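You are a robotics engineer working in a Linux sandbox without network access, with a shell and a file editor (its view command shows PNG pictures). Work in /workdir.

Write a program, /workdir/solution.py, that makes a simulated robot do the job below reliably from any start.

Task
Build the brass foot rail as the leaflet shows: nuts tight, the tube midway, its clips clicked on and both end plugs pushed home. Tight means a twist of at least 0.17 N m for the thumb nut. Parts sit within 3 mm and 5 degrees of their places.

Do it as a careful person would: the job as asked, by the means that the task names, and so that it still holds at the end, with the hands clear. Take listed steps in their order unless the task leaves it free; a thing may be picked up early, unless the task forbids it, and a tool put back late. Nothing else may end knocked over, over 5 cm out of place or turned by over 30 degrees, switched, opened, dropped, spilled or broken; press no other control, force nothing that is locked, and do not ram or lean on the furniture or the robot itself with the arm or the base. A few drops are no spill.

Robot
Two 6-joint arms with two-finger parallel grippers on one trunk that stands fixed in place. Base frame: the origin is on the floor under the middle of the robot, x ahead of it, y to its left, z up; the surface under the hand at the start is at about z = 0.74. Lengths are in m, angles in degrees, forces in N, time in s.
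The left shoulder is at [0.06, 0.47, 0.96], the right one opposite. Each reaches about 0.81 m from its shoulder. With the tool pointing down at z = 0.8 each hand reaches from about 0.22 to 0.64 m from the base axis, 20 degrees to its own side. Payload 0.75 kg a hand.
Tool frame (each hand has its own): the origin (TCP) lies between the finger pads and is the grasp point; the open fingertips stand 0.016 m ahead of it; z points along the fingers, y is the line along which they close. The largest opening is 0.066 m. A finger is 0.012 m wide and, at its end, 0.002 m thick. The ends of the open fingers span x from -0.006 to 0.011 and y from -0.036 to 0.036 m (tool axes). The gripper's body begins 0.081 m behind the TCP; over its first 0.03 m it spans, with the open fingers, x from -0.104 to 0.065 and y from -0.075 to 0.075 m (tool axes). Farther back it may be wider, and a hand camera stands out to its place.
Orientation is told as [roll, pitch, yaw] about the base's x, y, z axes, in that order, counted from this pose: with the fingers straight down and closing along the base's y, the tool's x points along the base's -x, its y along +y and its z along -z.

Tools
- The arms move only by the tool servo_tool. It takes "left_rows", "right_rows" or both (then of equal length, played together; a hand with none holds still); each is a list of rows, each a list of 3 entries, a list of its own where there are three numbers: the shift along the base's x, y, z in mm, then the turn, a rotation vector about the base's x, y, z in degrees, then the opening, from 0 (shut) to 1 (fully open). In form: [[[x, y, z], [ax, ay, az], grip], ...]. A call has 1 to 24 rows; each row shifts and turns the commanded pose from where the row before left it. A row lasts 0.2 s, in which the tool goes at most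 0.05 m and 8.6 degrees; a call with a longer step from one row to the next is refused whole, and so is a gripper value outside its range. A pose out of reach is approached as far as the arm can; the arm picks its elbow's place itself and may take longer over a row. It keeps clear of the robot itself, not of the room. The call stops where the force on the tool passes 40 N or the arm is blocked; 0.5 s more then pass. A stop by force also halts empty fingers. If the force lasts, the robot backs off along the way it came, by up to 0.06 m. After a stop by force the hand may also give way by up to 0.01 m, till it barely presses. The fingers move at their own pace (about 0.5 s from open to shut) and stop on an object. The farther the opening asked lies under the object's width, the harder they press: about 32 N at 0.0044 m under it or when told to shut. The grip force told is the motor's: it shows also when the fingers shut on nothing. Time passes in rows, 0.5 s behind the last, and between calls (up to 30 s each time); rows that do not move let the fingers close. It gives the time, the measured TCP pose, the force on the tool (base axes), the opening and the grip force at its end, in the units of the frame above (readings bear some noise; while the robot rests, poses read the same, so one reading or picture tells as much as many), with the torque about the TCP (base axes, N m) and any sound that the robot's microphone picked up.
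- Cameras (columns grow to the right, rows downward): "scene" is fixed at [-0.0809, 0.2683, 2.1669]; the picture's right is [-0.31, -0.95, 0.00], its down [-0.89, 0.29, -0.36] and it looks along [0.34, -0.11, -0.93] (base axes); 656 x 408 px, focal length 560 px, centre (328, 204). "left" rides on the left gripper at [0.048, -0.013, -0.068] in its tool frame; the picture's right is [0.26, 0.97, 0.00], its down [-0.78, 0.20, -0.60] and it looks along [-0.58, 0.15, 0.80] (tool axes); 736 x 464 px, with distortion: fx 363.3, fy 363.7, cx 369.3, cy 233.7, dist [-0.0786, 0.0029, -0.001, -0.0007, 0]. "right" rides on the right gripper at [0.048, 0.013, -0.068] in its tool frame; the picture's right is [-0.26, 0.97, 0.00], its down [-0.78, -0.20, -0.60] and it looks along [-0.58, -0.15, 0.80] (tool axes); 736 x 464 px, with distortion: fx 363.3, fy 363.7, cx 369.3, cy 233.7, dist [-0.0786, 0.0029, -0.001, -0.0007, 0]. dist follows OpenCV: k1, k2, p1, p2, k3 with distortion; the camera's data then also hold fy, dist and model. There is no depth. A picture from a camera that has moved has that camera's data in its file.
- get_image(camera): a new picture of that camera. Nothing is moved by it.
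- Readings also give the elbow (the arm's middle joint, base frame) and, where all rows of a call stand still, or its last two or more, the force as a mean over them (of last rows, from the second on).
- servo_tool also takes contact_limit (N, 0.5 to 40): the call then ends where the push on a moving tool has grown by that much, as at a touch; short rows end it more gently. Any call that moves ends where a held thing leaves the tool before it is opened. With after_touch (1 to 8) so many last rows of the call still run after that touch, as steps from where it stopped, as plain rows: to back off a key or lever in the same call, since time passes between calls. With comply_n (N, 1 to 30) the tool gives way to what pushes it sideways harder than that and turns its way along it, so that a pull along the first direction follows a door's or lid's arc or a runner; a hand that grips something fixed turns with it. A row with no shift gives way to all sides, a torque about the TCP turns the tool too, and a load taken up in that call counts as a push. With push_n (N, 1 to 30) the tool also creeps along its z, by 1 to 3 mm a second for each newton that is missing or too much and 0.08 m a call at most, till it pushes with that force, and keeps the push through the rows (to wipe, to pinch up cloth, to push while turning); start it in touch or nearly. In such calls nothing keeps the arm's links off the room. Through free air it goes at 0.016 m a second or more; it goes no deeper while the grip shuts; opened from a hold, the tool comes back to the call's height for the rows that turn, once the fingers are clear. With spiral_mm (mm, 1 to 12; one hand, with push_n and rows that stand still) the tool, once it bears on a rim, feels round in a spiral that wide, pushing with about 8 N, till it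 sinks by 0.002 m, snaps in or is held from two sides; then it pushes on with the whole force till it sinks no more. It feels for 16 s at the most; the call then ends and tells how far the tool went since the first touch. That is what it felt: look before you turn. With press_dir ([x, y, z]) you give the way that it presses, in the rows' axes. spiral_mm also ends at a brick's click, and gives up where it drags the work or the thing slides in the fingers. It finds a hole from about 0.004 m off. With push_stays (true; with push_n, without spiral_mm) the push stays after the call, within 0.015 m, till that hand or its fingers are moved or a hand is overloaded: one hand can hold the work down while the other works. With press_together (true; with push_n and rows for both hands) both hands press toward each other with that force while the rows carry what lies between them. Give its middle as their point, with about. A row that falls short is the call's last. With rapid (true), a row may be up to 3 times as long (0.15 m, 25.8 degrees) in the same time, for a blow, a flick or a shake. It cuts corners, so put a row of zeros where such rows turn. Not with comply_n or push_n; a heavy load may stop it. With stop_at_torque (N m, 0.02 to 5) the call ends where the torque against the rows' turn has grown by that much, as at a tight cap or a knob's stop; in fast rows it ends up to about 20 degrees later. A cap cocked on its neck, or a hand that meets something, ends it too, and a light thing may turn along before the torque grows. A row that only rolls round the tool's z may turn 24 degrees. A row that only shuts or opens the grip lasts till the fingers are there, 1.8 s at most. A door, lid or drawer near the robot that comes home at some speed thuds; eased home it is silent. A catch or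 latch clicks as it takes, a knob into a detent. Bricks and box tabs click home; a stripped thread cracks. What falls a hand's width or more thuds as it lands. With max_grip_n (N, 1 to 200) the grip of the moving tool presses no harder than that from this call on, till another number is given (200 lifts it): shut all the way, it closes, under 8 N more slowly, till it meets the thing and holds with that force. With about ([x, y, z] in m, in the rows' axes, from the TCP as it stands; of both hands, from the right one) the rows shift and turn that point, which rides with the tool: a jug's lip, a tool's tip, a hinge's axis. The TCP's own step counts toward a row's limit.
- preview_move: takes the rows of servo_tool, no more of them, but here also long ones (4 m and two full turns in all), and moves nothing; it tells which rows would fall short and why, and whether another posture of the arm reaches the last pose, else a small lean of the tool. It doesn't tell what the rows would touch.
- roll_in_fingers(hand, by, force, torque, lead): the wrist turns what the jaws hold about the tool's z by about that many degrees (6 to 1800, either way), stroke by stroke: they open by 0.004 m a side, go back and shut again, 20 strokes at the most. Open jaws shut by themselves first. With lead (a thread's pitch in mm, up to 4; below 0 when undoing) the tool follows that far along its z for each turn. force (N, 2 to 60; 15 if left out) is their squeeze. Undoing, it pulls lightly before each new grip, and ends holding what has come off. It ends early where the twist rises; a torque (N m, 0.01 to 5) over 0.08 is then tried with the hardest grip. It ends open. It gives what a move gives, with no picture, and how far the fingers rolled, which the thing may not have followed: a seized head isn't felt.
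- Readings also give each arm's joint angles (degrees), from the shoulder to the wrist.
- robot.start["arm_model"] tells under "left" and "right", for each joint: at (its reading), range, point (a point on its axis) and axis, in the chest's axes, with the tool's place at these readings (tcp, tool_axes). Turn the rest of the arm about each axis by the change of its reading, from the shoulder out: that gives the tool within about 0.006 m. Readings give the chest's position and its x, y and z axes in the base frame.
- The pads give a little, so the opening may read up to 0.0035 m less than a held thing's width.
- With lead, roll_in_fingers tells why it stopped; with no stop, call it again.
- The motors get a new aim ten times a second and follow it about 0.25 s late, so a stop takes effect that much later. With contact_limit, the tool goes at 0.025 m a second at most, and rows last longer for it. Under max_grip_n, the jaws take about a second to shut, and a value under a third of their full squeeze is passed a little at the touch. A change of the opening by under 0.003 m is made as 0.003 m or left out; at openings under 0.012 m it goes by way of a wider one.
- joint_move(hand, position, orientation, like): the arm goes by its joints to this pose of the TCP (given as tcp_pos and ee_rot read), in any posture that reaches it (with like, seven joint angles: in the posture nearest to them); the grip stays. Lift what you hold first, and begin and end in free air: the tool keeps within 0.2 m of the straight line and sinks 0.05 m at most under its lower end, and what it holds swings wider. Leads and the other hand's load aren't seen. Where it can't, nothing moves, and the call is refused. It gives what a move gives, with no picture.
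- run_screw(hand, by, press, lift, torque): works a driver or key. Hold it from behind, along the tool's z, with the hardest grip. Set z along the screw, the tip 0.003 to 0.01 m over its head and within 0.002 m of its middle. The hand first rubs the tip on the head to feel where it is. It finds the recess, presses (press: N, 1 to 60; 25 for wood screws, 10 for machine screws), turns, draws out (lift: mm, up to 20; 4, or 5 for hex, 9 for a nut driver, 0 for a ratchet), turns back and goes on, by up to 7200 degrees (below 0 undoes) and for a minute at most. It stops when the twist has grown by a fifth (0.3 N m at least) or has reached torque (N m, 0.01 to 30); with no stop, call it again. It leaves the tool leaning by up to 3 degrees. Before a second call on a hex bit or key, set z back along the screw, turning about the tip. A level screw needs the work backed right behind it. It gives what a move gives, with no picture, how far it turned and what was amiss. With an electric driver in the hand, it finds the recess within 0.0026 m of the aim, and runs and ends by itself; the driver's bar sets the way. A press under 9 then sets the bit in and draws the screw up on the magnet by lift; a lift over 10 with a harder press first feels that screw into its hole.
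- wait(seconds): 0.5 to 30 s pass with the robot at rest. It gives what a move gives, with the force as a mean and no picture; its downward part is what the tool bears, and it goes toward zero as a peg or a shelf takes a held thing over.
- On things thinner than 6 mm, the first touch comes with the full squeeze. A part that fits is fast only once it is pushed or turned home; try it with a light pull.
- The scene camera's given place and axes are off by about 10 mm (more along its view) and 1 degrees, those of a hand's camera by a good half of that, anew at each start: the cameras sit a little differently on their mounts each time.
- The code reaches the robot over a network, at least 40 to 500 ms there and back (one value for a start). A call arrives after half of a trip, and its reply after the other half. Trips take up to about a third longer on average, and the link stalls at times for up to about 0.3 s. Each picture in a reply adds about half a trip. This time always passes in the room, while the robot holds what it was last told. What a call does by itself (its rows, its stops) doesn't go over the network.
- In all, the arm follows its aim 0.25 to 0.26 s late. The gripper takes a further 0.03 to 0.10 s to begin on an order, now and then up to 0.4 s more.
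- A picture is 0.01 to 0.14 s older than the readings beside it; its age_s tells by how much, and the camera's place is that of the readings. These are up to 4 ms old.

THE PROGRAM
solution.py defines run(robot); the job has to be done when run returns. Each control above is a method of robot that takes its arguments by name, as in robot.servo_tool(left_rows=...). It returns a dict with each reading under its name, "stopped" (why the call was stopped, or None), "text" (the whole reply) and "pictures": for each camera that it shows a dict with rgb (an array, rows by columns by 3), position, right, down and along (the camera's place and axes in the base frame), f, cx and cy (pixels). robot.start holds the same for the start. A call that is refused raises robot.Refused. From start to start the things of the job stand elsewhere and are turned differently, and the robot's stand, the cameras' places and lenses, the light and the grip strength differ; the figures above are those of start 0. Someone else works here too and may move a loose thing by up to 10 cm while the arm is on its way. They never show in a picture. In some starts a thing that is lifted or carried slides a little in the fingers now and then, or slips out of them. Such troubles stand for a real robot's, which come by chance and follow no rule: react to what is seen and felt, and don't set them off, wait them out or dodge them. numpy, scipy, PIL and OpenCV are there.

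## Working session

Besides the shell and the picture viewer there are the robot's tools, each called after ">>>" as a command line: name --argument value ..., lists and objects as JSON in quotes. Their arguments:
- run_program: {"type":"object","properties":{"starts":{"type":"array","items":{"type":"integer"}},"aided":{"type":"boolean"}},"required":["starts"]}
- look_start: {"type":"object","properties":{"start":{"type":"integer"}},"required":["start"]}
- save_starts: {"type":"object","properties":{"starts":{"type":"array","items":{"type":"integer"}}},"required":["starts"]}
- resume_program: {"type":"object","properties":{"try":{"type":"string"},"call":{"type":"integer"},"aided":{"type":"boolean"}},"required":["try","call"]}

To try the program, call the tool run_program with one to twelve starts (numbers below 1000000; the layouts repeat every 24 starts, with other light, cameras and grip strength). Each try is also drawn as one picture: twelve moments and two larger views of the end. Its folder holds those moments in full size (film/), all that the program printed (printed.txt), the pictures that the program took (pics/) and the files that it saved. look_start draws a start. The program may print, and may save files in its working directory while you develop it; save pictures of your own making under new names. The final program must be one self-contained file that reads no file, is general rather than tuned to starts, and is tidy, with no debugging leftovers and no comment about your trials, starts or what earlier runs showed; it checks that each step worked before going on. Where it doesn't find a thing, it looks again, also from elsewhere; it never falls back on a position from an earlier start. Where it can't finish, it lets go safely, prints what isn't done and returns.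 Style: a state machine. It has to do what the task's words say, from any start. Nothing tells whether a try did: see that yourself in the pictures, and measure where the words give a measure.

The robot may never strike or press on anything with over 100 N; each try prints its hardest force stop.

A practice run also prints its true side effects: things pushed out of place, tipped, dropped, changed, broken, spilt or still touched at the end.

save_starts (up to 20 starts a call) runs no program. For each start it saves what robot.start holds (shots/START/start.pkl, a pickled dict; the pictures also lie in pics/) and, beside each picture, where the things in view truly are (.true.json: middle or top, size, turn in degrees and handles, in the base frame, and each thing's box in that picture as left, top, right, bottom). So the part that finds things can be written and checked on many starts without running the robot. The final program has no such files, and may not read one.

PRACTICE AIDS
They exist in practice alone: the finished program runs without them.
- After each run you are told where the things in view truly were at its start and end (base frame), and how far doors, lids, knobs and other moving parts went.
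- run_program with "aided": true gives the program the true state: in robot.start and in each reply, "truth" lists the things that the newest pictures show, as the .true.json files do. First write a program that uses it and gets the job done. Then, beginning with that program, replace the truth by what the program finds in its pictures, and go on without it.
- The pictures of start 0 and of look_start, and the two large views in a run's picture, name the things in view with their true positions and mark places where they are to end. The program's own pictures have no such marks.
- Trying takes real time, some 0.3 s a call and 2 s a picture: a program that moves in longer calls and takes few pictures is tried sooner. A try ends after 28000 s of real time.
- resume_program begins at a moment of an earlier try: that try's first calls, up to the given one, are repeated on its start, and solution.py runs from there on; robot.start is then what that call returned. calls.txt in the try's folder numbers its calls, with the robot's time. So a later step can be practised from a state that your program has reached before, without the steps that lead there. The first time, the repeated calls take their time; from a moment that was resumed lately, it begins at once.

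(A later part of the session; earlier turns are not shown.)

```bash
cd /workdir; cat src/20_picture.py src/30_model.py src/35_find.py
```

```text
# ---------------------------------------------------------------- pictures

def step_up(x, low, high):
    return np.clip((x - low) / (high - low), 0, 1)


class Picture:
    """One camera picture, its lens and, per pixel, how well each material fits."""

    def __init__(self, data, camera):
        self.camera = camera
        self.rgb = data["rgb"].astype(np.float32)
        self.height, self.width = self.rgb.shape[:2]
        self.focal = np.array([data["f"], data.get("fy", data["f"])], float)
        self.centre = np.array([data["cx"], data["cy"]], float) - PIXEL_SHIFT
        self.dist = np.asarray(data.get("dist", np.zeros(5)), float)
        self.material, self.edges = None, {}

    def project(self, points):
        """Pixels of points in the camera's frame; far outside for points out of view."""
        z = np.maximum(points[:, 2], 1e-4)
        x, y = points[:, 0] / z, points[:, 1] / z
        k1, k2, p1, p2, k3 = self.dist
        r2 = np.minimum(x * x + y * y, 2.5)
        gain = 1 + r2 * (k1 + r2 * (k2 + r2 * k3))
        return np.c_[x * gain + 2 * p1 * x * y + p2 * (r2 + 2 * x * x),
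                     y * gain + 2 * p2 * x * y + p1 * (r2 + 2 * y * y)] * self.focal + self.centre

    def rays(self, pixels):
        flat = (np.asarray(pixels, float).reshape(-1, 1, 2) - self.centre) / self.focal
        flat = cv2.undistortPoints(flat, np.eye(3), self.dist)[:, 0]
        return unit(np.c_[flat, np.ones(len(flat))])

    def inside(self, pixels, margin=0):
        return ((pixels >= margin) & (pixels <= np.array([self.width, self.height]) - 1 - margin)).all(-1)

    def sort_colours(self, on_table):
        """Tells the materials by their hue against that of the table, seen at these pixels."""
        smooth = cv2.GaussianBlur(self.rgb, (0, 0), 0.9)
        level = np.log(smooth + 6)
        light, red, yellow = level.mean(2), level[..., 0] - level[..., 1], level[..., 1] - level[..., 2]
        u, v = on_table.astype(int).T
        seen = np.c_[light[v, u], red[v, u], yellow[v, u]]
        wood = (seen[:, 0] > 4.0) & (seen[:, 2] > 0.09) & (seen[:, 2] < 0.45)
        usual = np.array([4.7, 0.15, 0.24])
        if wood.sum() > 20:
            usual = np.median(seen[wood], 0)
            usual = np.median(seen[wood & (np.abs(seen[:, 2] - usual[2]) <= 0.07)].tolist() + [usual], 0)
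        light, red, yellow = light - usual[0], red - usual[1], yellow - usual[2]
        glare = step_up(smooth[..., 0], 225, 245) * step_up(-red, 0.0, 0.05)
        shadow = step_up(-light, 0.7, 1.2)
        table = np.maximum(step_up(-np.hypot(red, yellow), -0.13, -0.07), 0.7 * shadow)
        walnut = np.maximum(step_up(-yellow, 0.06, 0.13) * step_up(-light, -0.1, 0.2) * step_up(red, -0.1, -0.04),
                            0.7 * shadow)
        oak = step_up(yellow + red, 0.08, 0.16) * step_up(-yellow, -0.5, -0.35) * step_up(red, 0.0, 0.05) * (1 - 0.7 * shadow)
        brass = np.maximum(step_up(yellow, 0.07, 0.16) * (1 - 0.3 * shadow), glare)
        steel = step_up(-red, 0.03, 0.07) * step_up(-yellow, 0.09, 0.16) * step_up(light, -1.1, -0.7)
        black = step_up(-light, 0.2, 0.6) * step_up(-yellow, 0.03, 0.12)
        self.tint = (yellow - red).astype(np.float16)
        self.material = np.stack([(255 * m).astype(np.uint8)
                                  for m in (table, walnut, oak, brass, steel, black, np.ones_like(light))])

    def share(self, layer, pixels, maps=None):
        """How well each pixel fits the material given for it, or its value in a layer of other maps."""
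        u = np.clip(pixels[..., 0] + 0.5, 0, self.width - 1).astype(int)
        v = np.clip(pixels[..., 1] + 0.5, 0, self.height - 1).astype(int)
        return (self.material if maps is None else maps)[layer, v, u] * np.float32(1 / 255)

    def edge_maps(self, pace):
        """For eight directions across an edge, how clear an edge lies within half a pace of each pixel."""
        size = 2 * int(pace / 2) + 1
        if not self.edges:
            smooth = cv2.GaussianBlur(self.rgb, (0, 0), 0.8)
            slopes = [cv2.Sobel(smooth, -1, *axis, scale=0.25) for axis in ((1, 0), (0, 1))]
            mix = np.float32([[1 / 3, 1, 0.58], [1 / 3, -1, 0.58], [1 / 3, 0, -1.15]])
            u, v = (slope @ mix for slope in slopes)
            uu, uv, vv = ((a * b) @ np.ones(3, np.float32) for a, b in ((u, u), (u, v), (v, v)))
            strength = np.sqrt(np.hypot(uu - vv, 2 * uv))
            clear = np.tanh(np.maximum(strength - 2.5, 0) / (6 + 0.08 * (smooth @ mix[:, 0])))
            clear *= step_up(strength / (cv2.dilate(strength, np.ones((5, 5), np.uint8)) + 1e-3), 0.4, 0.8)
            direction = np.arctan2(2 * uv, uu - vv)
            self.edges[1] = np.array([(255 * clear * step_up(np.cos(direction - np.float32(k * np.pi / 4)), 0.3, 0.85)).astype(np.uint8)
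                                      for k in range(8)])
        if size not in self.edges:
            self.edges[size] = np.array([cv2.dilate(m, np.ones((size, size), np.uint8)) for m in self.edges[1]])
        return self.edges[size]

    def edges_across(self, outline, reach):
        """The best few colour edges along each outline normal: offsets and their merits."""
        offsets = np.arange(-reach - 1.5, reach + 1.6, 0.5)
        normal = outline.normal[:, None]
        line = outline.pixels[:, None] + offsets[None, :, None] * normal
        along = normal[..., ::-1] * [1, -1]
        colour = sum(cv2.remap(self.rgb, (line + k * along).astype(np.float32), None, cv2.INTER_LINEAR,
                               borderMode=cv2.BORDER_REPLICATE) for k in (-1.5, -0.5, 0.5, 1.5)) / 4
        change = colour[:, 4:] - colour[:, :-4]
        grey = change.mean(2)
        strength = np.sqrt(grey ** 2 + 2 * ((change - grey[..., None]) ** 2).sum(2))
        before, middle, after = strength[:, :-2], strength[:, 1:-1], strength[:, 2:]
        line, level = line[:, 3:-3], colour[:, 3:-3].mean(2)
        merit = np.tanh(np.maximum(middle - 2.5, 0) / (6 + 0.08 * level))
        merit *= (middle >= before) & (middle > after) & self.inside(line, 2)
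        merit *= 0.25 + 0.75 * self.share(outline.inner[:, None], line - 2.2 * normal)
        merit *= 0.25 + 0.75 * self.share(outline.outer[:, None], line + 2.2 * normal)
        exact = offsets[3:-3] + 0.25 * (after - before) / np.maximum(2 * middle - before - after, 1e-6)
        best = np.argsort(-merit, 1)[:, :6]
        return np.take_along_axis(exact, best, 1), np.take_along_axis(merit, best, 1)


PIXEL_SHIFT = 0.5

# ---------------------------------------------------------------- the estimate of where everything is

class Frame:
    """A pose, relative to its parent, whose error is a part of the model's state."""

    def __init__(self, model, size=6, shape=None):
        self.model, self.shape = model, shape
        self.index = model.grow(size)
        self.basis = np.eye(6, size)
        self.parent, self.base = None, np.eye(4)

    def put(self, base, spread, parent=None):
        """Starts the estimate anew; spread is in mm and degrees, in the parent's axes."""
        self.base, self.parent = base, parent
        self.model.x[self.index] = 0
        self.model.P[self.index] = 0
        self.model.P[:, self.index] = 0
        self.loosen(spread)

    def loosen(self, spread):
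        i = self.index[:6]
        self.model.P[i, i] += (np.asarray(spread, float) * np.repeat([MM, DEG], 3)) ** 2

    @property
    def local(self):
        return moved(self.base, self.basis @ self.model.x[self.index])

    @property
    def T(self):
        return self.local if self.parent is None else self.parent.T @ self.local

    @property
    def p(self):
        return self.T[:3, 3]

    def slopes(self, points, directions):
        """How far points riding on this frame go along the directions, per unit of state."""
        J = np.zeros((len(points), len(self.model.x)))
        frame = self
        while frame is not None:
            R = np.eye(3) if frame.parent is None else frame.parent.T[:3, :3]
            J[:, frame.index] += np.c_[directions @ R, np.cross(points - frame.p, directions) @ R] @ frame.basis
            frame = frame.parent
        return J


class Outline:
    """The edge points of one body that a picture should show."""

    def __init__(self, picture, body, others, spacing):
        shape, T = body.shape, body.T
        self.picture, self.body = picture, body
        to_camera = inv(picture.camera.T) @ T
        eye = inv(to_camera)[:3, 3]
        view = unit(eye - shape.points)
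        a, b = (shape.side_a * view).sum(1), (shape.side_b * view).sum(1)
        rim = (a > 0) != (b > 0)
        k = np.flatnonzero((rim | (shape.sharp & (np.minimum(a, b) > 0.08))) & shape.exact)
        local = carry(to_camera, shape.points[k])
        pixels = picture.project(local)
        keep = picture.inside(pixels, 4) & (local[:, 2] > 0.02)
        k, local, pixels = k[keep], local[keep], pixels[keep]
        outward = unit(shape.side_a[k] + shape.side_b[k])
        ahead = picture.project(local + shape.tangents[k] @ to_camera[:3, :3].T * 1e-4) - pixels
        normal = unit(ahead[:, ::-1] * [1, -1])
        aside = picture.project(local + outward @ to_camera[:3, :3].T * 1e-4) - pixels
        normal *= np.where((normal * aside).sum(1) < 0, -1, 1)[:, None]
        cell = np.c_[pixels // spacing, np.arctan2(normal[:, 1], normal[:, 0]) // 0.8, rim[k]]
        first = np.unique(cell, axis=0, return_index=True)[1]
        first = first[np.linalg.norm(ahead[first], axis=1) * local[first, 2] > 0.25e-4 * picture.focal[0]]
        k, self.pixels, self.normal = k[first], pixels[first], normal[first]
        self.k, self.points, self.rim = k, shape.points[k], rim[k]
        self.inner, self.outer = shape.point_stuff[k], np.full(len(k), ANY)
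        self.count_in_frame = len(k)
        if len(k):
            self.drop_hidden(carry(T, self.points + outward[first] * 2e-4), others)
        self.weight = np.where(self.rim, 1.0, 0.5)

    def drop_hidden(self, probes, others):
        picture = self.picture
        camera = picture.camera.T
        eye = camera[:3, 3]
        far = np.linalg.norm(probes - eye, axis=1)
        rays = np.r_[unit(probes - eye), picture.rays(self.pixels + 3 * self.normal) @ camera[:3, :3].T,
                     picture.rays(self.pixels - 2 * self.normal) @ camera[:3, :3].T]
        depth, stuff, who = (part.reshape(3, -1) for part in cast(others, eye, rays))
        foreign = who[1:] != id(self.body)
        keep = (depth[0] > far - 1e-4) & ~(foreign & (depth[1:] < far - 0.02)).any(0)
        self.outer = np.where(self.rim | (depth[1] < far + 0.01), stuff[1], ANY)
        self.inner = np.where(depth[2] < far + 0.01, stuff[2], ANY)
        for name in ("k", "points", "pixels", "normal", "rim", "inner", "outer"):
            setattr(self, name, getattr(self, name)[keep])

    def suits(self, k, shifts, pace):
        """How well the edges at points k and the colours on both their sides agree, for each set of pixel shifts."""
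        picture, normal = self.picture, self.normal[k]
        pixels = self.pixels[k].astype(np.float32) + shifts
        off = (max(2.2, 0.7 * pace) * normal).astype(np.float32)
        direction = np.round(np.arctan2(normal[:, 1], normal[:, 0]) * 8 / np.pi).astype(int) % 8
        fit = 2 * picture.share(direction, pixels, picture.edge_maps(pace))
        for own, other, at in ((self.inner[k], self.outer[k], pixels - off), (self.outer[k], self.inner[k], pixels + off)):
            fit = fit + picture.share(own, at) * (own != ANY) - 0.5 * picture.share(other, at) * (other != ANY) * (other != own)
        return (fit * picture.inside(pixels)).mean(1)

    def now(self):
        """The pixels at the present estimate."""
        return self.picture.project(carry(inv(self.picture.camera.T) @ self.body.T, self.points))

    def slopes(self, normal):
        camera = self.picture.camera
        T = camera.T
        points = carry(self.body.T, self.points)
        local = carry(inv(T), points)
        pixels = self.picture.project(local)
        gradient = np.stack([((self.picture.project(local + e * 1e-5) - pixels) * normal).sum(1)
                             for e in np.eye(3)], 1) @ T[:3, :3].T * 1e5
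        return self.body.slopes(points, gradient) - camera.slopes(points, gradient)


def cast(bodies, eye, rays):
    """Distance to and material of what each ray meets first: a body or the table's plane."""
    depth = np.where(rays[:, 2] < -1e-3, (TABLE_Z - 3e-4 - eye[2]) / np.minimum(rays[:, 2], -1e-3), 9.0)
    stuff = np.where(on_table(eye + rays * depth[:, None]), TABLE, ANY)
    who = np.full(len(rays), -1)
    for body in bodies:
        T = body.T
        d, s = body.shape.cast(carry(inv(T), eye), rays @ T[:3, :3])
        stuff = np.where(d < depth, s, stuff)
        who = np.where(d < depth, id(body), who)
        depth = np.minimum(d, depth)
    return depth, stuff, who


def on_table(points):
    return (points[..., 0] > 0.2) & (points[..., 0] < 0.82) & (np.abs(points[..., 1]) < 0.63)


class Model:
    """A Kalman filter over the poses of hands, cameras and parts, updated by picture edges."""

    def __init__(self):
        self.x, self.P = np.zeros(0), np.zeros((0, 0))

    def grow(self, size):
        self.x, self.P = np.pad(self.x, (0, size)), np.pad(self.P, (0, size))
        return np.arange(len(self.x) - size, len(self.x))

    def solve(self, start, J, residual, weight):
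        """One Gauss-Newton step from the present state, with the prior at start."""
        A = (J * weight[:, None]).T @ J
        b = J.T @ (weight * (residual + J @ (self.x - start)))
        self.x = start + np.linalg.solve(np.eye(len(b)) + self.P @ A, self.P @ b)
        return A

    def slide(self, outline, start):
        """Moves the estimate to where a shifted, turned and scaled outline suits the colours best."""
        k = np.flatnonzero(outline.rim | (outline.inner != outline.outer))
        if len(k) < 12:
            return None
        J = [outline.slopes(np.tile(e, (len(outline.points), 1))) for e in np.eye(2)]
        middle = outline.pixels.mean(0)
        arm = outline.pixels - middle
        size = np.sqrt((arm ** 2).sum(1).mean())
        modes = [(1 + 0 * arm[:, 0], 0 * arm[:, 0]), (0 * arm[:, 0], 1 + 0 * arm[:, 0]),
                 (-arm[:, 1] / size, arm[:, 0] / size), (arm[:, 0] / size, arm[:, 1] / size)]
        rows = np.array([(a @ J[0] + b @ J[1]) / len(arm) for a, b in modes])
        sigma = np.sqrt(np.einsum("ij,jk,ik->i", rows, self.P, rows))
        if sigma.max() < 2:
            return None
        k = k[np.linspace(0, len(k) - 1, min(len(k), 90)).astype(int)]
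        field = np.array(modes, np.float32).transpose(0, 2, 1)
        best, reach = np.zeros((1, 4)), np.minimum(3 * sigma, [90, 90, 0.3 * size, 0.2 * size])
        pace = float(np.clip(reach[:2].max() / 10, 1.5, max(size / 5, 1.5)))
        while True:
            counts = np.minimum(reach / pace + 0.3, [22, 22, 2, 1] if reach[:2].max() > 3 * pace else 2).astype(int)
            steps = pace * np.array(list(itertools.product(*[range(-n, n + 1) for n in counts])))
            grid = (best[:, None] + steps).reshape(-1, 4)
            score = np.concatenate([outline.suits(k, np.tensordot(part, field[:, k], 1), pace)
                                    for part in np.array_split(grid.astype(np.float32), 1 + len(grid) // 2000)])
            score -= 0.015 * ((grid / np.maximum(sigma, 1)) ** 2).sum(1)
            if pace <= 1.5:
                return outline, outline.pixels + np.tensordot(grid[score.argmax()], field, 1)
            best = []
            while len(best) < 3 and score.max() > -9:
                best.append(grid[score.argmax()])
                score[np.abs(grid - best[-1])[:, :2].max(1) < 1.5 * pace] = -9
            best, reach, pace = np.array(best), np.minimum(3 * sigma, pace), max(pace / 2.5, 1.5)

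    def follow(self, start, aims):
        for _ in range(3):
            J, residual, weight = [], [], []
            for outline, aim in aims:
                for axis, e in enumerate(np.eye(2)):
                    J.append(outline.slopes(np.tile(e, (len(aim), 1))))
                    residual.append((aim - outline.now())[:, axis])
                    weight.append(np.full(len(aim), 1.0 / len(aim)))
            self.solve(start, np.vstack(J), np.concatenate(residual), np.concatenate(weight))

    def fit(self, views, bodies, search=True):
        """Updates the state by the edges of (picture, body) pairs; gives each pair's share of edges found."""
        start = self.x.copy()
        aims = []
        for picture, body in views if search else ():
            aim = self.slide(Outline(picture, body, bodies, 5), start)
            if aim:
                aims.append(aim)
                self.follow(start, aims)
        A, found = 0, []
        for reach, sigmas in ((12, (5, 4, 3, 2.5)), (6, (2.5, 2, 1.5, 1.2)), (3.5, (1.0, 0.8, 0.7, 0.7))):
            outlines = [Outline(picture, body, bodies, 4) for picture, body in views]
            used = [o for o in outlines if len(o.points) >= 6]
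            if not used:
                return [0.0] * len(views)
            for o in used:
                o.offsets, o.merits = o.picture.edges_across(o, reach)
                o.J = o.slopes(o.normal)
            for sigma in sigmas:
                residual, weight = [], []
                for o in used:
                    miss = o.offsets - ((o.now() - o.pixels) * o.normal).sum(1)[:, None]
                    like = o.merits ** 2 * np.exp(-0.5 * (miss / sigma) ** 2)
                    total = like.sum(1)
                    residual.append((like * miss).sum(1) / (total + 1e-9))
                    trust = total / (total + 0.15) * o.weight
                    weight.append(trust / max(sigma, 1.0) ** 2 * min(1.0, 100 / o.weight.sum()))
                    o.found, o.trust, o.miss = float(trust.sum() / o.weight.sum()), trust, residual[-1]
                A = self.solve(start, np.vstack([o.J for o in used]), np.concatenate(residual), np.concatenate(weight))
            found = [o.found if o in used else 0.0 for o in outlines]
        P = np.linalg.solve(np.eye(len(self.x)) + self.P @ A, self.P)
        self.P = (P + P.T) / 2
        self.outlines = used
        return found


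# ---------------------------------------------------------------- finding parts

def silhouette(picture, shape, T, scale=1.0, corner=None, size=None):
    """The mask of a shape at pose T, scaled, and the picture's pixel at the mask's corner."""
    local = carry(inv(picture.camera.T) @ T, shape.triangles.reshape(-1, 3))
    pixels = picture.project(local).clip(-2000, 3000)
    if corner is None:
        corner = pixels.min(0) - 5 / scale
        size = np.ceil((pixels.max(0) - corner) * scale + 6).astype(int)
    mask = np.zeros(size[::-1], np.uint8)
    corners = np.round((pixels - corner) * scale * 16).astype(np.int32).reshape(-1, 3, 2)
    for triangle in corners[(local[:, 2].reshape(-1, 3) > 0.004).all(1)]:
        cv2.fillConvexPoly(mask, triangle, 1, cv2.LINE_8, 4)
    return mask, corner


def cover(picture, shape, T, grow=0):
    mask = silhouette(picture, shape, T, 1.0, np.zeros(2), (picture.width, picture.height))[0]
    return cv2.dilate(mask, np.ones((2 * grow + 1, 2 * grow + 1), np.uint8)) > 0


def on_plane(picture, pixels, z):
    T = picture.camera.T
    rays = picture.rays(pixels) @ T[:3, :3].T
    return T[:3, 3] + rays * ((z - T[2, 3]) / np.minimum(rays[:, 2], -1e-3))[:, None]


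def match_shape(picture, shape, rest, yaws, pixel, reach, evidence, seen):
    """The pose near a pixel at which the shape, lying as at rest, covers the evidence best."""
    middle = carry(rest, shape.middle)
    spot = on_plane(picture, [pixel], middle[2])[0]
    distance = norm(spot - picture.camera.p)
    span = 2 * shape.radius * picture.focal[0] / distance
    if not 4 < span < 1200:
        return 0.0, rest
    scale = min(1.0, max(48, 24 * shape.radius / np.sort(shape.high - shape.low)[1]) / span)
    half = int((0.8 * span + reach) * scale) + 12
    corner = np.asarray(pixel) - half / scale
    warp = np.array([[scale, 0, -corner[0] * scale], [0, scale, -corner[1] * scale]])
    blur = max(1, int(1 / scale))
    evidence, seen = (cv2.warpAffine(cv2.blur(m, (blur, blur)), warp, (2 * half, 2 * half))
                      for m in (evidence * seen, seen))
    best = 0.0, rest
    for yaw in yaws:
        T = flat_pose(spot[0], spot[1], 0, yaw) @ shifted(rest, (-middle[0], -middle[1], 0))
        inner, origin = silhouette(picture, shape, T, scale)
        if max(inner.shape) >= 2 * half:
            continue
        border = (cv2.dilate(inner, np.ones((7, 7), np.uint8)) - inner).astype(np.float32)
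        inner = cv2.blur(inner.astype(np.float32), (3, 3)) * inner
        inner = np.clip(2 * inner - 1, 0, 1)
        hit, known, spill = (cv2.matchTemplate(a, b, cv2.TM_CCORR)
                             for a, b in ((evidence, inner), (seen, inner), (evidence, border)))
        score = hit / (0.75 * known + 0.25 * inner.sum() + spill * (0.6 * inner.sum() / border.sum() + 0.3))
        _, top, _, at = cv2.minMaxLoc(score)
        if top > best[0]:
            place = on_plane(picture, [pixel + corner + np.array(at) / scale - origin], middle[2])[0]
            best = top, shifted(T, place - spot)
    return best


def blobs(mask, least):
    """Middle pixel, half extent, area and label of each patch of a mask, and the label picture."""
    count, labels, stats, middles = cv2.connectedComponentsWithStats(mask.astype(np.uint8))
    return [(middles[i], stats[i, 2:4].max() / 2, stats[i, 4], i)
            for i in range(1, count) if stats[i, 4] >= least], labels
```

```bash
cd /workdir; cat src/40_kin.py src/45_arm.py src/47_room.py src/50_rig.py
```

```text
# ---------------------------------------------------------------- the arms' geometry

class Linkage:
    """Waist, shoulder, elbow, forearm roll, wrist pitch, tool roll; all zero points the arm up."""

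    LOW = np.array([-170, -85, 20, -150, -100, -168]) * DEG
    HIGH = np.array([170, 79.5, 155, 150, 123, 168]) * DEG

    def __init__(self, description, chest):
        points = np.array(description["point"]) + chest
        self.shoulder = points[1]
        self.upper, self.fore = norm(points[3] - points[1]), norm(points[5] - points[3])
        self.hand = norm(np.array(description["tcp"]) + chest - points[5])

    def chain(self, q):
        """The tool's pose, and each joint's axis and a point on it."""
        R, p, axes, points = np.eye(3), self.shoulder, [], []
        for angle, axis, length in zip(q, (EZ, EY, EY, EZ, EY, EZ), (0, self.upper, self.fore, 0, self.hand, 0)):
            axes.append(R @ axis)
            points.append(p)
            R = R @ turn(axis * angle)
            p = p + R[:, 2] * length
        return pose(p, R), np.array(axes), np.array(points)

    def forward(self, q):
        return self.chain(q)[0]

    def jacobian(self, q):
        T, axes, points = self.chain(q)
        return np.c_[np.cross(axes, T[:3, 3] - points), axes].T

    def stretch(self, T):
        """How far the wrist is from the shoulder."""
        return norm(T[:3, 3] - T[:3, 2] * self.hand - self.shoulder)

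    def inverse(self, T):
        wrist = T[:3, 3] - T[:3, 2] * self.hand - self.shoulder
        a, b = self.upper, self.fore
        elbow = np.arccos(np.clip((wrist @ wrist - a * a - b * b) / (2 * a * b), -1, 1))
        shoulder = np.arctan2(np.hypot(*wrist[:2]), wrist[2]) - np.arctan2(b * np.sin(elbow), a + b * np.cos(elbow))
        waist = np.arctan2(wrist[1], wrist[0])
        R = (turn(EZ * waist) @ turn(EY * (shoulder + elbow))).T @ T[:3, :3]
        return np.array([waist, shoulder, elbow, np.arctan2(R[1, 2], R[0, 2]),
                         np.arccos(np.clip(R[2, 2], -1, 1)), np.arctan2(R[2, 1], -R[2, 0])])

    def weight_moments(self, q):
        """For each joint, the lever by which the hand's weight turns it."""
        T, axes, points = self.chain(q)
        lever = T[:3, 3] - 0.11 * T[:3, 2] - points
        return axes[:, 1] * lever[:, 0] - axes[:, 0] * lever[:, 1]


class Lag:
    """Learns how far each soft joint stays off its command: a drifting offset, the weight's sag, and friction."""

    USUAL = np.array([[0, 1.0, 0.62, 0, 0, 0], [0, 4.0, 0, 7, 7, 0], [0.25, 0.8, 0.48, 0.12, 0.1, 0.35]]).T * DEG
    SPREAD = np.array([[0.03, 0.2, 0.2, 0.1, 0.1, 0.1], [0, 0.7, 0, 2, 2, 0], [0.07, 0.2, 0.12, 0.05, 0.05, 0.1]]).T * DEG
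    NOISE = np.array([0.09, 0.11, 0.15, 0.2, 0.2, 0.25]) * DEG
    DRIFT = np.array([0.03, 0.15, 0.15, 0.1, 0.12, 0.05]) * DEG

    def __init__(self):
        self.x, self.P = self.USUAL.copy(), np.array([np.diag(spread ** 2) for spread in self.SPREAD])

    @staticmethod
    def features(moments, way):
        return np.c_[np.ones(6), moments - [0, 0.47, 0.28, 0, 0, 0], -way * np.ones(6)]

    def expected(self, moments, way):
        return (self.features(moments, way) * self.x).sum(1)

    def drift(self, share):
        self.P[:, 0, 0] = np.minimum(self.P[:, 0, 0] + share * self.DRIFT ** 2, (2 * self.DRIFT) ** 2)

    def learn(self, moments, went, lag):
        """Takes in the lag after a move by which the joints went so far."""
        beyond = lag - self.expected(moments, 0)
        way = np.where(np.abs(went) > 0.12 * DEG, np.sign(went), -np.sign(beyond) * (np.abs(beyond) > self.x[:, 2]))
        noise = self.NOISE * (1 + min(norm(went) / 0.3, 1.5))
        for j, (f, miss) in enumerate(zip(self.features(moments, way), lag - self.expected(moments, way))):
            total = f @ self.P[j] @ f + noise[j] ** 2
            if way[j] and miss ** 2 < 25 * total:
                gain = self.P[j] @ f / total
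                self.x[j] += gain * miss
                self.P[j] -= np.outer(gain, gain) * total


class Arm(Frame):
    """One arm: its readings, its command, and the estimate of where its tool truly is.

    The state holds a small free error of the tool's pose, the six joints' zero errors,
    the shift and lean of the arm's foot, and the flex of shoulder and elbow.
    """

    FREE = np.repeat([0.4 * MM, 0.08 * DEG], 3)
    SPREAD = np.r_[FREE, np.array([1.2, 0.7, 0.7, 3, 3, 4]) * DEG, np.array([7, 5, 3]) * MM, np.full(4, 0.45 * DEG)]
    STIFFNESS = np.array([80.0, 265, 227, 10.4, 37, 10.4])
    OPENING = 0.066

    def __init__(self, model, name, start):
        super().__init__(model, len(self.SPREAD))
        model.P[self.index, self.index] = self.SPREAD ** 2
        self.name, self.side = name, 1 if name == "left" else -1
        self.linkage = Linkage(start["arm_model"][name], np.array([0, 0, start["chest position"][2]]))
        read = self.pose_in(start)
        self.q = self.command = self.linkage.inverse(read)
        self.lag, self.grip, self.adrift, self.held, self.weight = Lag(), 1.0, True, None, 0.0
        self.mount = inv(read) @ camera_pose(start["pictures"][name])
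        self.camera = Frame(model)
        self.camera.put(self.mount, [3.5, 3.5, 3.5, 0.4, 0.4, 0.4], self)
        self.fingers = [Frame(model, 0, SHAPES[kind]) for kind in ("finger+", "finger-")]
        self.take(start)

    def pose_in(self, reply):
        R = Rotation.from_euler("xyz", reply[self.name + "_ee_rot"], degrees=True).as_matrix()
        return pose(reply[self.name + "_tcp_pos"], R @ TOOL_DOWN)

    def take(self, reply):
        self.width = reply[self.name + "_gripper_width"]
        self.force = np.array(reply[self.name + "_wrist_force"])
        self.torque = np.array(reply[self.name + "_wrist_torque"])
        for finger, side in zip(self.fingers, (1, -1)):
            finger.parent, finger.base = self, pose(EY * side * self.width / 2)
        self.stands_at(self.pose_in(reply))

    def stands_at(self, read):
        """Takes a new reading; the farther the arm went, the less its free error is known."""
        q = self.linkage.inverse(read)
        keep = 0.9 * np.exp(-norm((q - self.q) * [1, 1, 1, 1, 1, 0.4]) / 0.5)
        model, i = self.model, self.index[:6]
        model.x[i] *= keep
        model.P[i] *= keep
        model.P[:, i] *= keep
        model.P[i, i] += (1 - keep ** 2) * self.FREE ** 2
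        self.lag.drift(min(norm(q - self.q) / 0.4, 1))
        self.q, self.known = q, (None, None)
        J = self.linkage.jacobian(q + model.x[self.index[6:12]])
        lean = [np.r_[np.cross(e, read[:3, 3] - self.linkage.shoulder), e] for e in (EX, EY)]
        self.basis = np.c_[np.eye(6), J, np.eye(6, 3), np.transpose(lean), J[:, 1:3] * self.flex(q)]

    def flex(self, q):
        return (self.linkage.weight_moments(q)[1:3] - [0.47, 0.28]) / 0.4

    def true_at(self, q):
        x = self.model.x[self.index]
        T = self.linkage.forward(q + x[6:12] + np.r_[0, self.flex(q) * x[17:], 0, 0, 0])
        foot = pose(self.linkage.shoulder + x[12:15], turn(np.r_[x[15:17], 0])) @ pose(-self.linkage.shoulder)
        return moved(foot @ T, x[:6])

    @property
    def local(self):
        state = self.model.x[self.index].tobytes()
        if state != self.known[0]:
            self.known = state, self.true_at(self.q)
        return self.known[1]

    def joints_for(self, T):
        """The joint readings at which the tool truly has pose T."""
        x = self.model.x[self.index]
        foot = pose(self.linkage.shoulder + x[12:15], turn(np.r_[x[15:17], 0])) @ pose(-self.linkage.shoulder)
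        q = self.linkage.inverse(inv(foot) @ moved(T, -x[:6]))
        return q - x[6:12] - np.r_[0, self.flex(q) * x[17:], 0, 0, 0]

    def give(self, q, push=None):
        """How far the joints give under the load in the hand and a push."""
        force = EZ * self.weight + (0 if push is None else push)
        return self.linkage.jacobian(q)[:3].T @ force / self.STIFFNESS

    def command_for(self, q, way=0, push=None):
        """The command that brings the soft joints to q, arriving the given way, and pushes with a force."""
        return q - self.lag.expected(self.linkage.weight_moments(q), way) + self.give(q, push)

    def way_to(self, q, since=None):
        return np.clip((q - (self.q if since is None else since)) / (0.08 * DEG), -1, 1)

    def learn(self, since):
        self.lag.learn(self.linkage.weight_moments(self.q), self.q - since, self.q - self.command + self.give(self.q))


def camera_pose(data):
    return pose(data["position"], Rotation.from_matrix(np.c_[data["right"], data["down"], data["along"]]).as_matrix())


def between(A, B, share):
    return moved(A, gap(A, B) * share)


# ---------------------------------------------------------------- room for the hands

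def box_skin(x, y, z, spacing=12):
    grid = np.stack(np.meshgrid(*[np.linspace(a, b, int((b - a) / spacing) + 2) for a, b in (x, y, z)]), -1)
    inner = np.zeros(grid.shape[:3], bool)
    inner[1:-1, 1:-1, 1:-1] = True
    return grid[~inner] * MM


def finger_skin(side):
    """Points on a finger, as it lies when the hand is shut."""
    z, low, high, inner, outer = np.array([[15.2, -1.5, 9.5, -0.3, 1.5], [-20, -13.5, 17.5, 3.3, 16.3], [-35, -19.5, 22, 4.8, 22.3],
                                           [-50, -25, 28, 6, 25], [-62, -20, 21, 7, 27], [-81, -25, 30, 7, 27]]).T
    points = []
    for level in np.r_[15.2:-45:-3.5, -50:-81:-8]:
        a, b, c, d = (np.interp(-level, -z, edge) for edge in (low, high, inner, outer))
        points += [(x, side * y, level) for x in np.linspace(a, b, 5) for y in (c, d)]
        points += [(x, side * (c + d) / 2, level) for x in (a, b)]
    return np.array(points) * MM


FINGER_SKIN = np.r_[finger_skin(1), finger_skin(-1)]
FINGER_SIDE = np.repeat([EY, -EY], len(FINGER_SKIN) // 2, 0)
BODY_SKIN = np.r_[box_skin((-30, 30), (-73, 73), (-105, -83)), box_skin((-32, 32), (-32, 32), (-225, -105), 20),
                  box_skin((-102, -32), (-25, 25), (-150, -106)), box_skin((30, 62), (-24, 24), (-92, -68))]
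BODY_MARGIN = 7 * MM


class Room:
    """The table and the bodies on it, at their present estimates."""

    def __init__(self, bodies):
        self.bodies = [(body.shape, inv(body.T)) for body in bodies]

    def gap_to(self, points, table=True):
        """The least distance of some points from anything; distances over 3 cm are not told apart."""
        least = min(0.03, points[:, 2].min() - TABLE_Z) if table else 0.03
        middle = points.mean(0)
        size = np.sqrt(((points - middle) ** 2).sum(1).max())
        for shape, back in self.bodies:
            if norm(carry(back, middle) - shape.middle) < size + shape.radius + least:
                local = carry(back, points)
                near = ((local > shape.low - 0.03) & (local < shape.high + 0.03)).all(1)
                if near.any():
                    least = min(least, shape.distance(local[near]).min())
        return least

    def finger_gap(self, T, width, table=True):
        return self.gap_to(carry(T, FINGER_SKIN + FINGER_SIDE * width / 2), table)

    def body_gap(self, T):
        return self.gap_to(carry(T, BODY_SKIN)) - BODY_MARGIN

    def arm_gap(self, arm, q, load):
        """The least gap of forearm, hand, open fingers and load at joint readings q."""
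        T = arm.true_at(q)
        elbow, wrist = arm.linkage.chain(q)[2][2:4]
        least = min(self.body_gap(T), self.finger_gap(T, arm.width),
                    self.gap_to(np.linspace(elbow, wrist, 12) - EZ * 0.03) - 0.015)
        return least if load is None else min(least, self.gap_to(carry(T, load)))


def strain(arm, T):
    """How awkward a pose is for an arm: about 0 to 3, or infinite if it is out of reach."""
    linkage = arm.linkage
    if linkage.stretch(T) > 0.615:
        return np.inf
    q = arm.joints_for(T)
    spare = np.minimum(q - linkage.LOW, linkage.HIGH - q) / DEG
    if spare.min() < 0 or q[4] < 12 * DEG:
        return np.inf
    return float((np.maximum(1 - spare / [20, 10, 25, 25, 12, 25], 0) ** 2).sum()
                 + max(1 - (q[4] / DEG - 12) / 20, 0) ** 2 + 0.3 * (q[3] / 2) ** 2 + 0.1 * (q[5] / 2) ** 2)


# ---------------------------------------------------------------- moving and looking

class Trouble(Exception):
    """A step did not go as it should."""


class Part(Frame):
    def __init__(self, model, kind):
        super().__init__(model, 6, SHAPES[kind])
        self.kind, self.fitted = kind, False


class Rig:
    """The robot together with the estimate of its hands and of everything on the table."""

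    def __init__(self, robot):
        self.robot, self.model = robot, Model()
        self.arms = [Arm(self.model, name, robot.start) for name in HANDS]
        self.left, self.right = self.arms
        self.scene_camera = Frame(self.model)
        self.scene_camera.put(camera_pose(robot.start["pictures"]["scene"]), [8, 8, 10, 0.7, 0.7, 0.7])
        self.parts, self.obstacles, self.reply = [], [], robot.start

    def other(self, arm):
        return self.right if arm is self.left else self.left

    def room(self, *without):
        held = [arm.held for arm in self.arms]
        return Room([b for b in self.parts + self.obstacles if b not in without and b not in held])

    def take(self, reply):
        for arm in self.arms:
            arm.take(reply)
        self.reply = reply
        return reply

    def play(self, courses, speed=1.0, **options):
        """Sends each arm through its (joint command, grip) stations; gives the reason of a stop, if any."""
        rows = {arm: [] for arm in courses}
        for stations in zip(*courses.values()):
            goals = dict(zip(courses, stations))
            count = 1
            while True:
                steps = {}
                for arm, (q, _) in goals.items():
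                    poses = [arm.linkage.forward(p) for p in np.linspace(arm.command, q, count + 1)]
                    steps[arm] = np.array([gap(a, b) for a, b in zip(poses, poses[1:])])
                all_steps = np.vstack(list(steps.values()))
                excess = max(np.linalg.norm(all_steps[:, :3], axis=1).max() / (0.045 * speed),
                             np.linalg.norm(all_steps[:, 3:], axis=1).max() / (8.4 * DEG * min(2 * speed, 2 if options.get("rapid") else 1)))
                if excess <= 1:
                    break
                count = max(count + 1, int(count * excess))
            for arm, (q, grip) in goals.items():
                rows[arm] += [[(s[:3] / MM).tolist(), (s[3:] / DEG).tolist(), float(grip)] for s in steps[arm]]
                arm.command, arm.grip = q, grip
        for first in range(0, len(next(iter(rows.values()))), 24):
            part = {arm.name + "_rows": rows[arm][first:first + 24] for arm in rows}
            stopped = self.take(self.robot.servo_tool(**part, **options))["stopped"]
            if stopped:
                for arm in courses:
                    self.lose_command(arm)
                return stopped
        return None

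    def lose_command(self, arm):
        arm.command, arm.adrift = arm.command_for(arm.q), True

    def anchor(self, arm):
        """Sets the arm's command anew, in free air, so that it is known exactly."""
        command = arm.command_for(arm.q)
        T = arm.linkage.forward(command)
        angles = Rotation.from_matrix(T[:3, :3] @ TOOL_DOWN).as_euler("xyz", degrees=True)
        try:
            self.take(self.robot.joint_move(hand=arm.name, position=T[:3, 3].tolist(), orientation=angles.tolist(),
                                            like=self.reply[arm.name + "_joint angles"]))
            arm.command, arm.adrift = command, False
        except self.robot.Refused:
            pass

    def lines(self, ways, grip=None, pushes=None, rest=0, pace=8 * DEG):
        """For each arm, the stations that take its tool along straight lines through true poses."""
        legs = {arm: [(A, gap(A, B)) for A, B in zip([arm.T] + way, way)] for arm, way in ways.items()}
        counts = [1 + int(max(max(norm(step[:3]) / 0.03, norm(step[3:]) / pace) for _, step in together))
                  for together in zip(*legs.values())]
        courses = {}
        for arm in ways:
            push = pushes.get(arm) if pushes else None
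            qs = [arm.q] + [arm.joints_for(moved(A, step * (i + 1) / count))
                            for (A, step), count in zip(legs[arm], counts) for i in range(count)]
            commands = [arm.command_for(q, arm.way_to(q, before), push) for before, q in zip(qs, qs[1:])]
            if push is None:
                commands.insert(0, arm.command_for(arm.q, arm.way_to(qs[1])))
            courses[arm] = [(q, arm.grip if grip is None else grip) for q in commands + commands[-1:] * rest]
        return courses

    def glide_all(self, goals, grip=None, pushes=None, rest=1, speed=0.5):
        """Takes the tools straight to true poses: through free air, or pushing on what they meet."""
        before = {arm: arm.q for arm in goals}
        stopped = self.play(self.lines({arm: [T] for arm, T in goals.items()}, grip, pushes, rest), speed)
        if rest and not pushes and not stopped:
            for arm in goals:
                arm.learn(before[arm])
        return stopped

    def glide(self, arm, T, grip=None, push=None, rest=1, speed=0.5):
        return self.glide_all({arm: T}, grip, None if push is None else {arm: push}, rest, speed)

    def set_grip(self, arms, width, **options):
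        arms = [arms] if isinstance(arms, Arm) else arms
        self.play({arm: [(arm.command, min(1.0, width / arm.OPENING))] * 2 for arm in arms}, **options)

    def settle(self, goals, slack=(0.7, 0.7, 1.5), point=(0, 0, 0), tries=6, turn_slack=0.7):
        """Corrects the commands till a point on each tool is truly where its goal pose puts it."""
        for attempt in range(tries + 1):
            courses, before = {}, {arm: arm.q for arm in goals}
            for arm, T in goals.items():
                miss = np.abs(carry(T, point) - carry(arm.T, point))
                if (miss < np.array(slack) * MM).all() and norm(gap(arm.T, T)[3:]) < turn_slack * DEG:
                    continue
                q = arm.joints_for(T)
                needed = np.abs(q - arm.q) > np.array([0.04, 0.08, 0.07, 0.12, 0.12, 0.2]) * DEG
                command = np.where(needed, arm.command_for(q, np.sign(q - arm.q)), arm.command)
                detour = command - np.eye(6)[1] * np.sign(command[1] - arm.command_for(q)[1]) * 0.6 * DEG
                courses[arm] = [(detour, arm.grip), (command, arm.grip), (command, arm.grip)]
            if not courses:
                return True
            if attempt == tries or self.play(courses):
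                return False
            for arm in courses:
                if norm(gap(arm.T, goals[arm])[:3]) > 8 * MM:
                    return False
                arm.learn(before[arm])

    def raised(self, arm, q, rise):
        """Joints of a pose that much higher, drawn in toward the shoulder where the reach needs it."""
        T = shifted(arm.true_at(q), EZ * rise)
        inward = unit((arm.linkage.shoulder - T[:3, 3]) * [1, 1, 0])
        while rise and arm.linkage.stretch(T) > 0.585:
            T = shifted(T, inward * 0.01)
        return arm.joints_for(T)

    def route(self, arm, goal, margin=0.012):
        """Joint waypoints that keep hand and load clear of everything on the way to a goal."""
        room = self.room()
        load = None if arm.held is None else carry(inv(arm.T) @ arm.held.T, arm.held.shape.hull)
        ends = [room.arm_gap(arm, q, load) for q in (arm.q, goal)]
        options = []
        for rise in (0, 0.03, 0.06, 0.1, 0.14, 0.19):
            way = [arm.q, self.raised(arm, arm.q, rise), self.raised(arm, goal, rise), goal]
            limits = [min(margin, ends[0] - MM), margin, min(margin, ends[1] - MM)]
            if rise == 0:
                limits[1] = min(limits)
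            spare = min(room.arm_gap(arm, q, load) - limit for a, b, limit in zip(way, way[1:], limits)
                        for q in np.linspace(a, b, 2 + int(np.abs(b - a) @ [30, 30, 20, 12, 12, 6])))
            if spare >= 0:
                return way[1:]
            options.append((spare, rise, way[1:]))
        return max(options, key=lambda option: option[:2])[2]

    def travel(self, goals, grip=None, rest=2):
        """Takes the arms through free air to true poses."""
        courses, since = {}, {}
        for arm, T in goals.items():
            way = self.route(arm, arm.joints_for(T))
            before = [q for q in [arm.q] + way if norm(q - way[-1]) > 1e-3] or way
            since[arm] = before[-1]
            commands = [arm.command_for(q) for q in way[:2] if norm(q - way[-1]) > 1e-3 and norm(q - arm.q) > 1e-3]
            last = arm.command_for(way[-1], 0.8 * arm.way_to(way[-1], before[-1]))
            courses[arm] = [(q, arm.grip if grip is None else grip) for q in commands + [last] * (1 + rest)]
        longest = max(map(len, courses.values()))
        courses = {arm: course + course[-1:] * (longest - len(course)) for arm, course in courses.items()}
        stopped = self.play(courses, 0.7 if any(arm.held for arm in goals) else 1.0)
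        for arm in goals:
            if arm.adrift and not stopped:
                self.anchor(arm)
            elif rest and not stopped:
                arm.learn(np.where(np.abs(arm.q - since[arm]) > 2 * DEG, since[arm], arm.q))
        return stopped

    def picture(self, arm=None):
        """A new picture of a hand's camera, or of the scene camera."""
        name = "scene" if arm is None else arm.name
        data = self.robot.get_image(camera=name)["pictures"][name]
        if arm is not None:
            arm.stands_at(between(arm.linkage.forward(arm.q), camera_pose(data) @ inv(arm.mount), 0.6))
        picture = Picture(data, self.scene_camera if arm is None else arm.camera)
        grid = np.stack(np.meshgrid(np.arange(4, picture.width, 12), np.arange(4, picture.height, 12)), -1).reshape(-1, 2)
        T = picture.camera.T
        seen = cast(self.in_sight(arm), T[:3, 3], picture.rays(grid) @ T[:3, :3].T)[1]
        picture.sort_colours(grid[seen == TABLE])
        return picture

    def in_sight(self, arm):
        return self.parts + ([] if arm is None else arm.fingers)

    def measure(self, picture, bodies):
        """Refines the estimate by the bodies' edges in a picture; gives the share found of each."""
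        return self.model.fit([(picture, body) for body in bodies], self.in_sight(picture.camera.parent))
```

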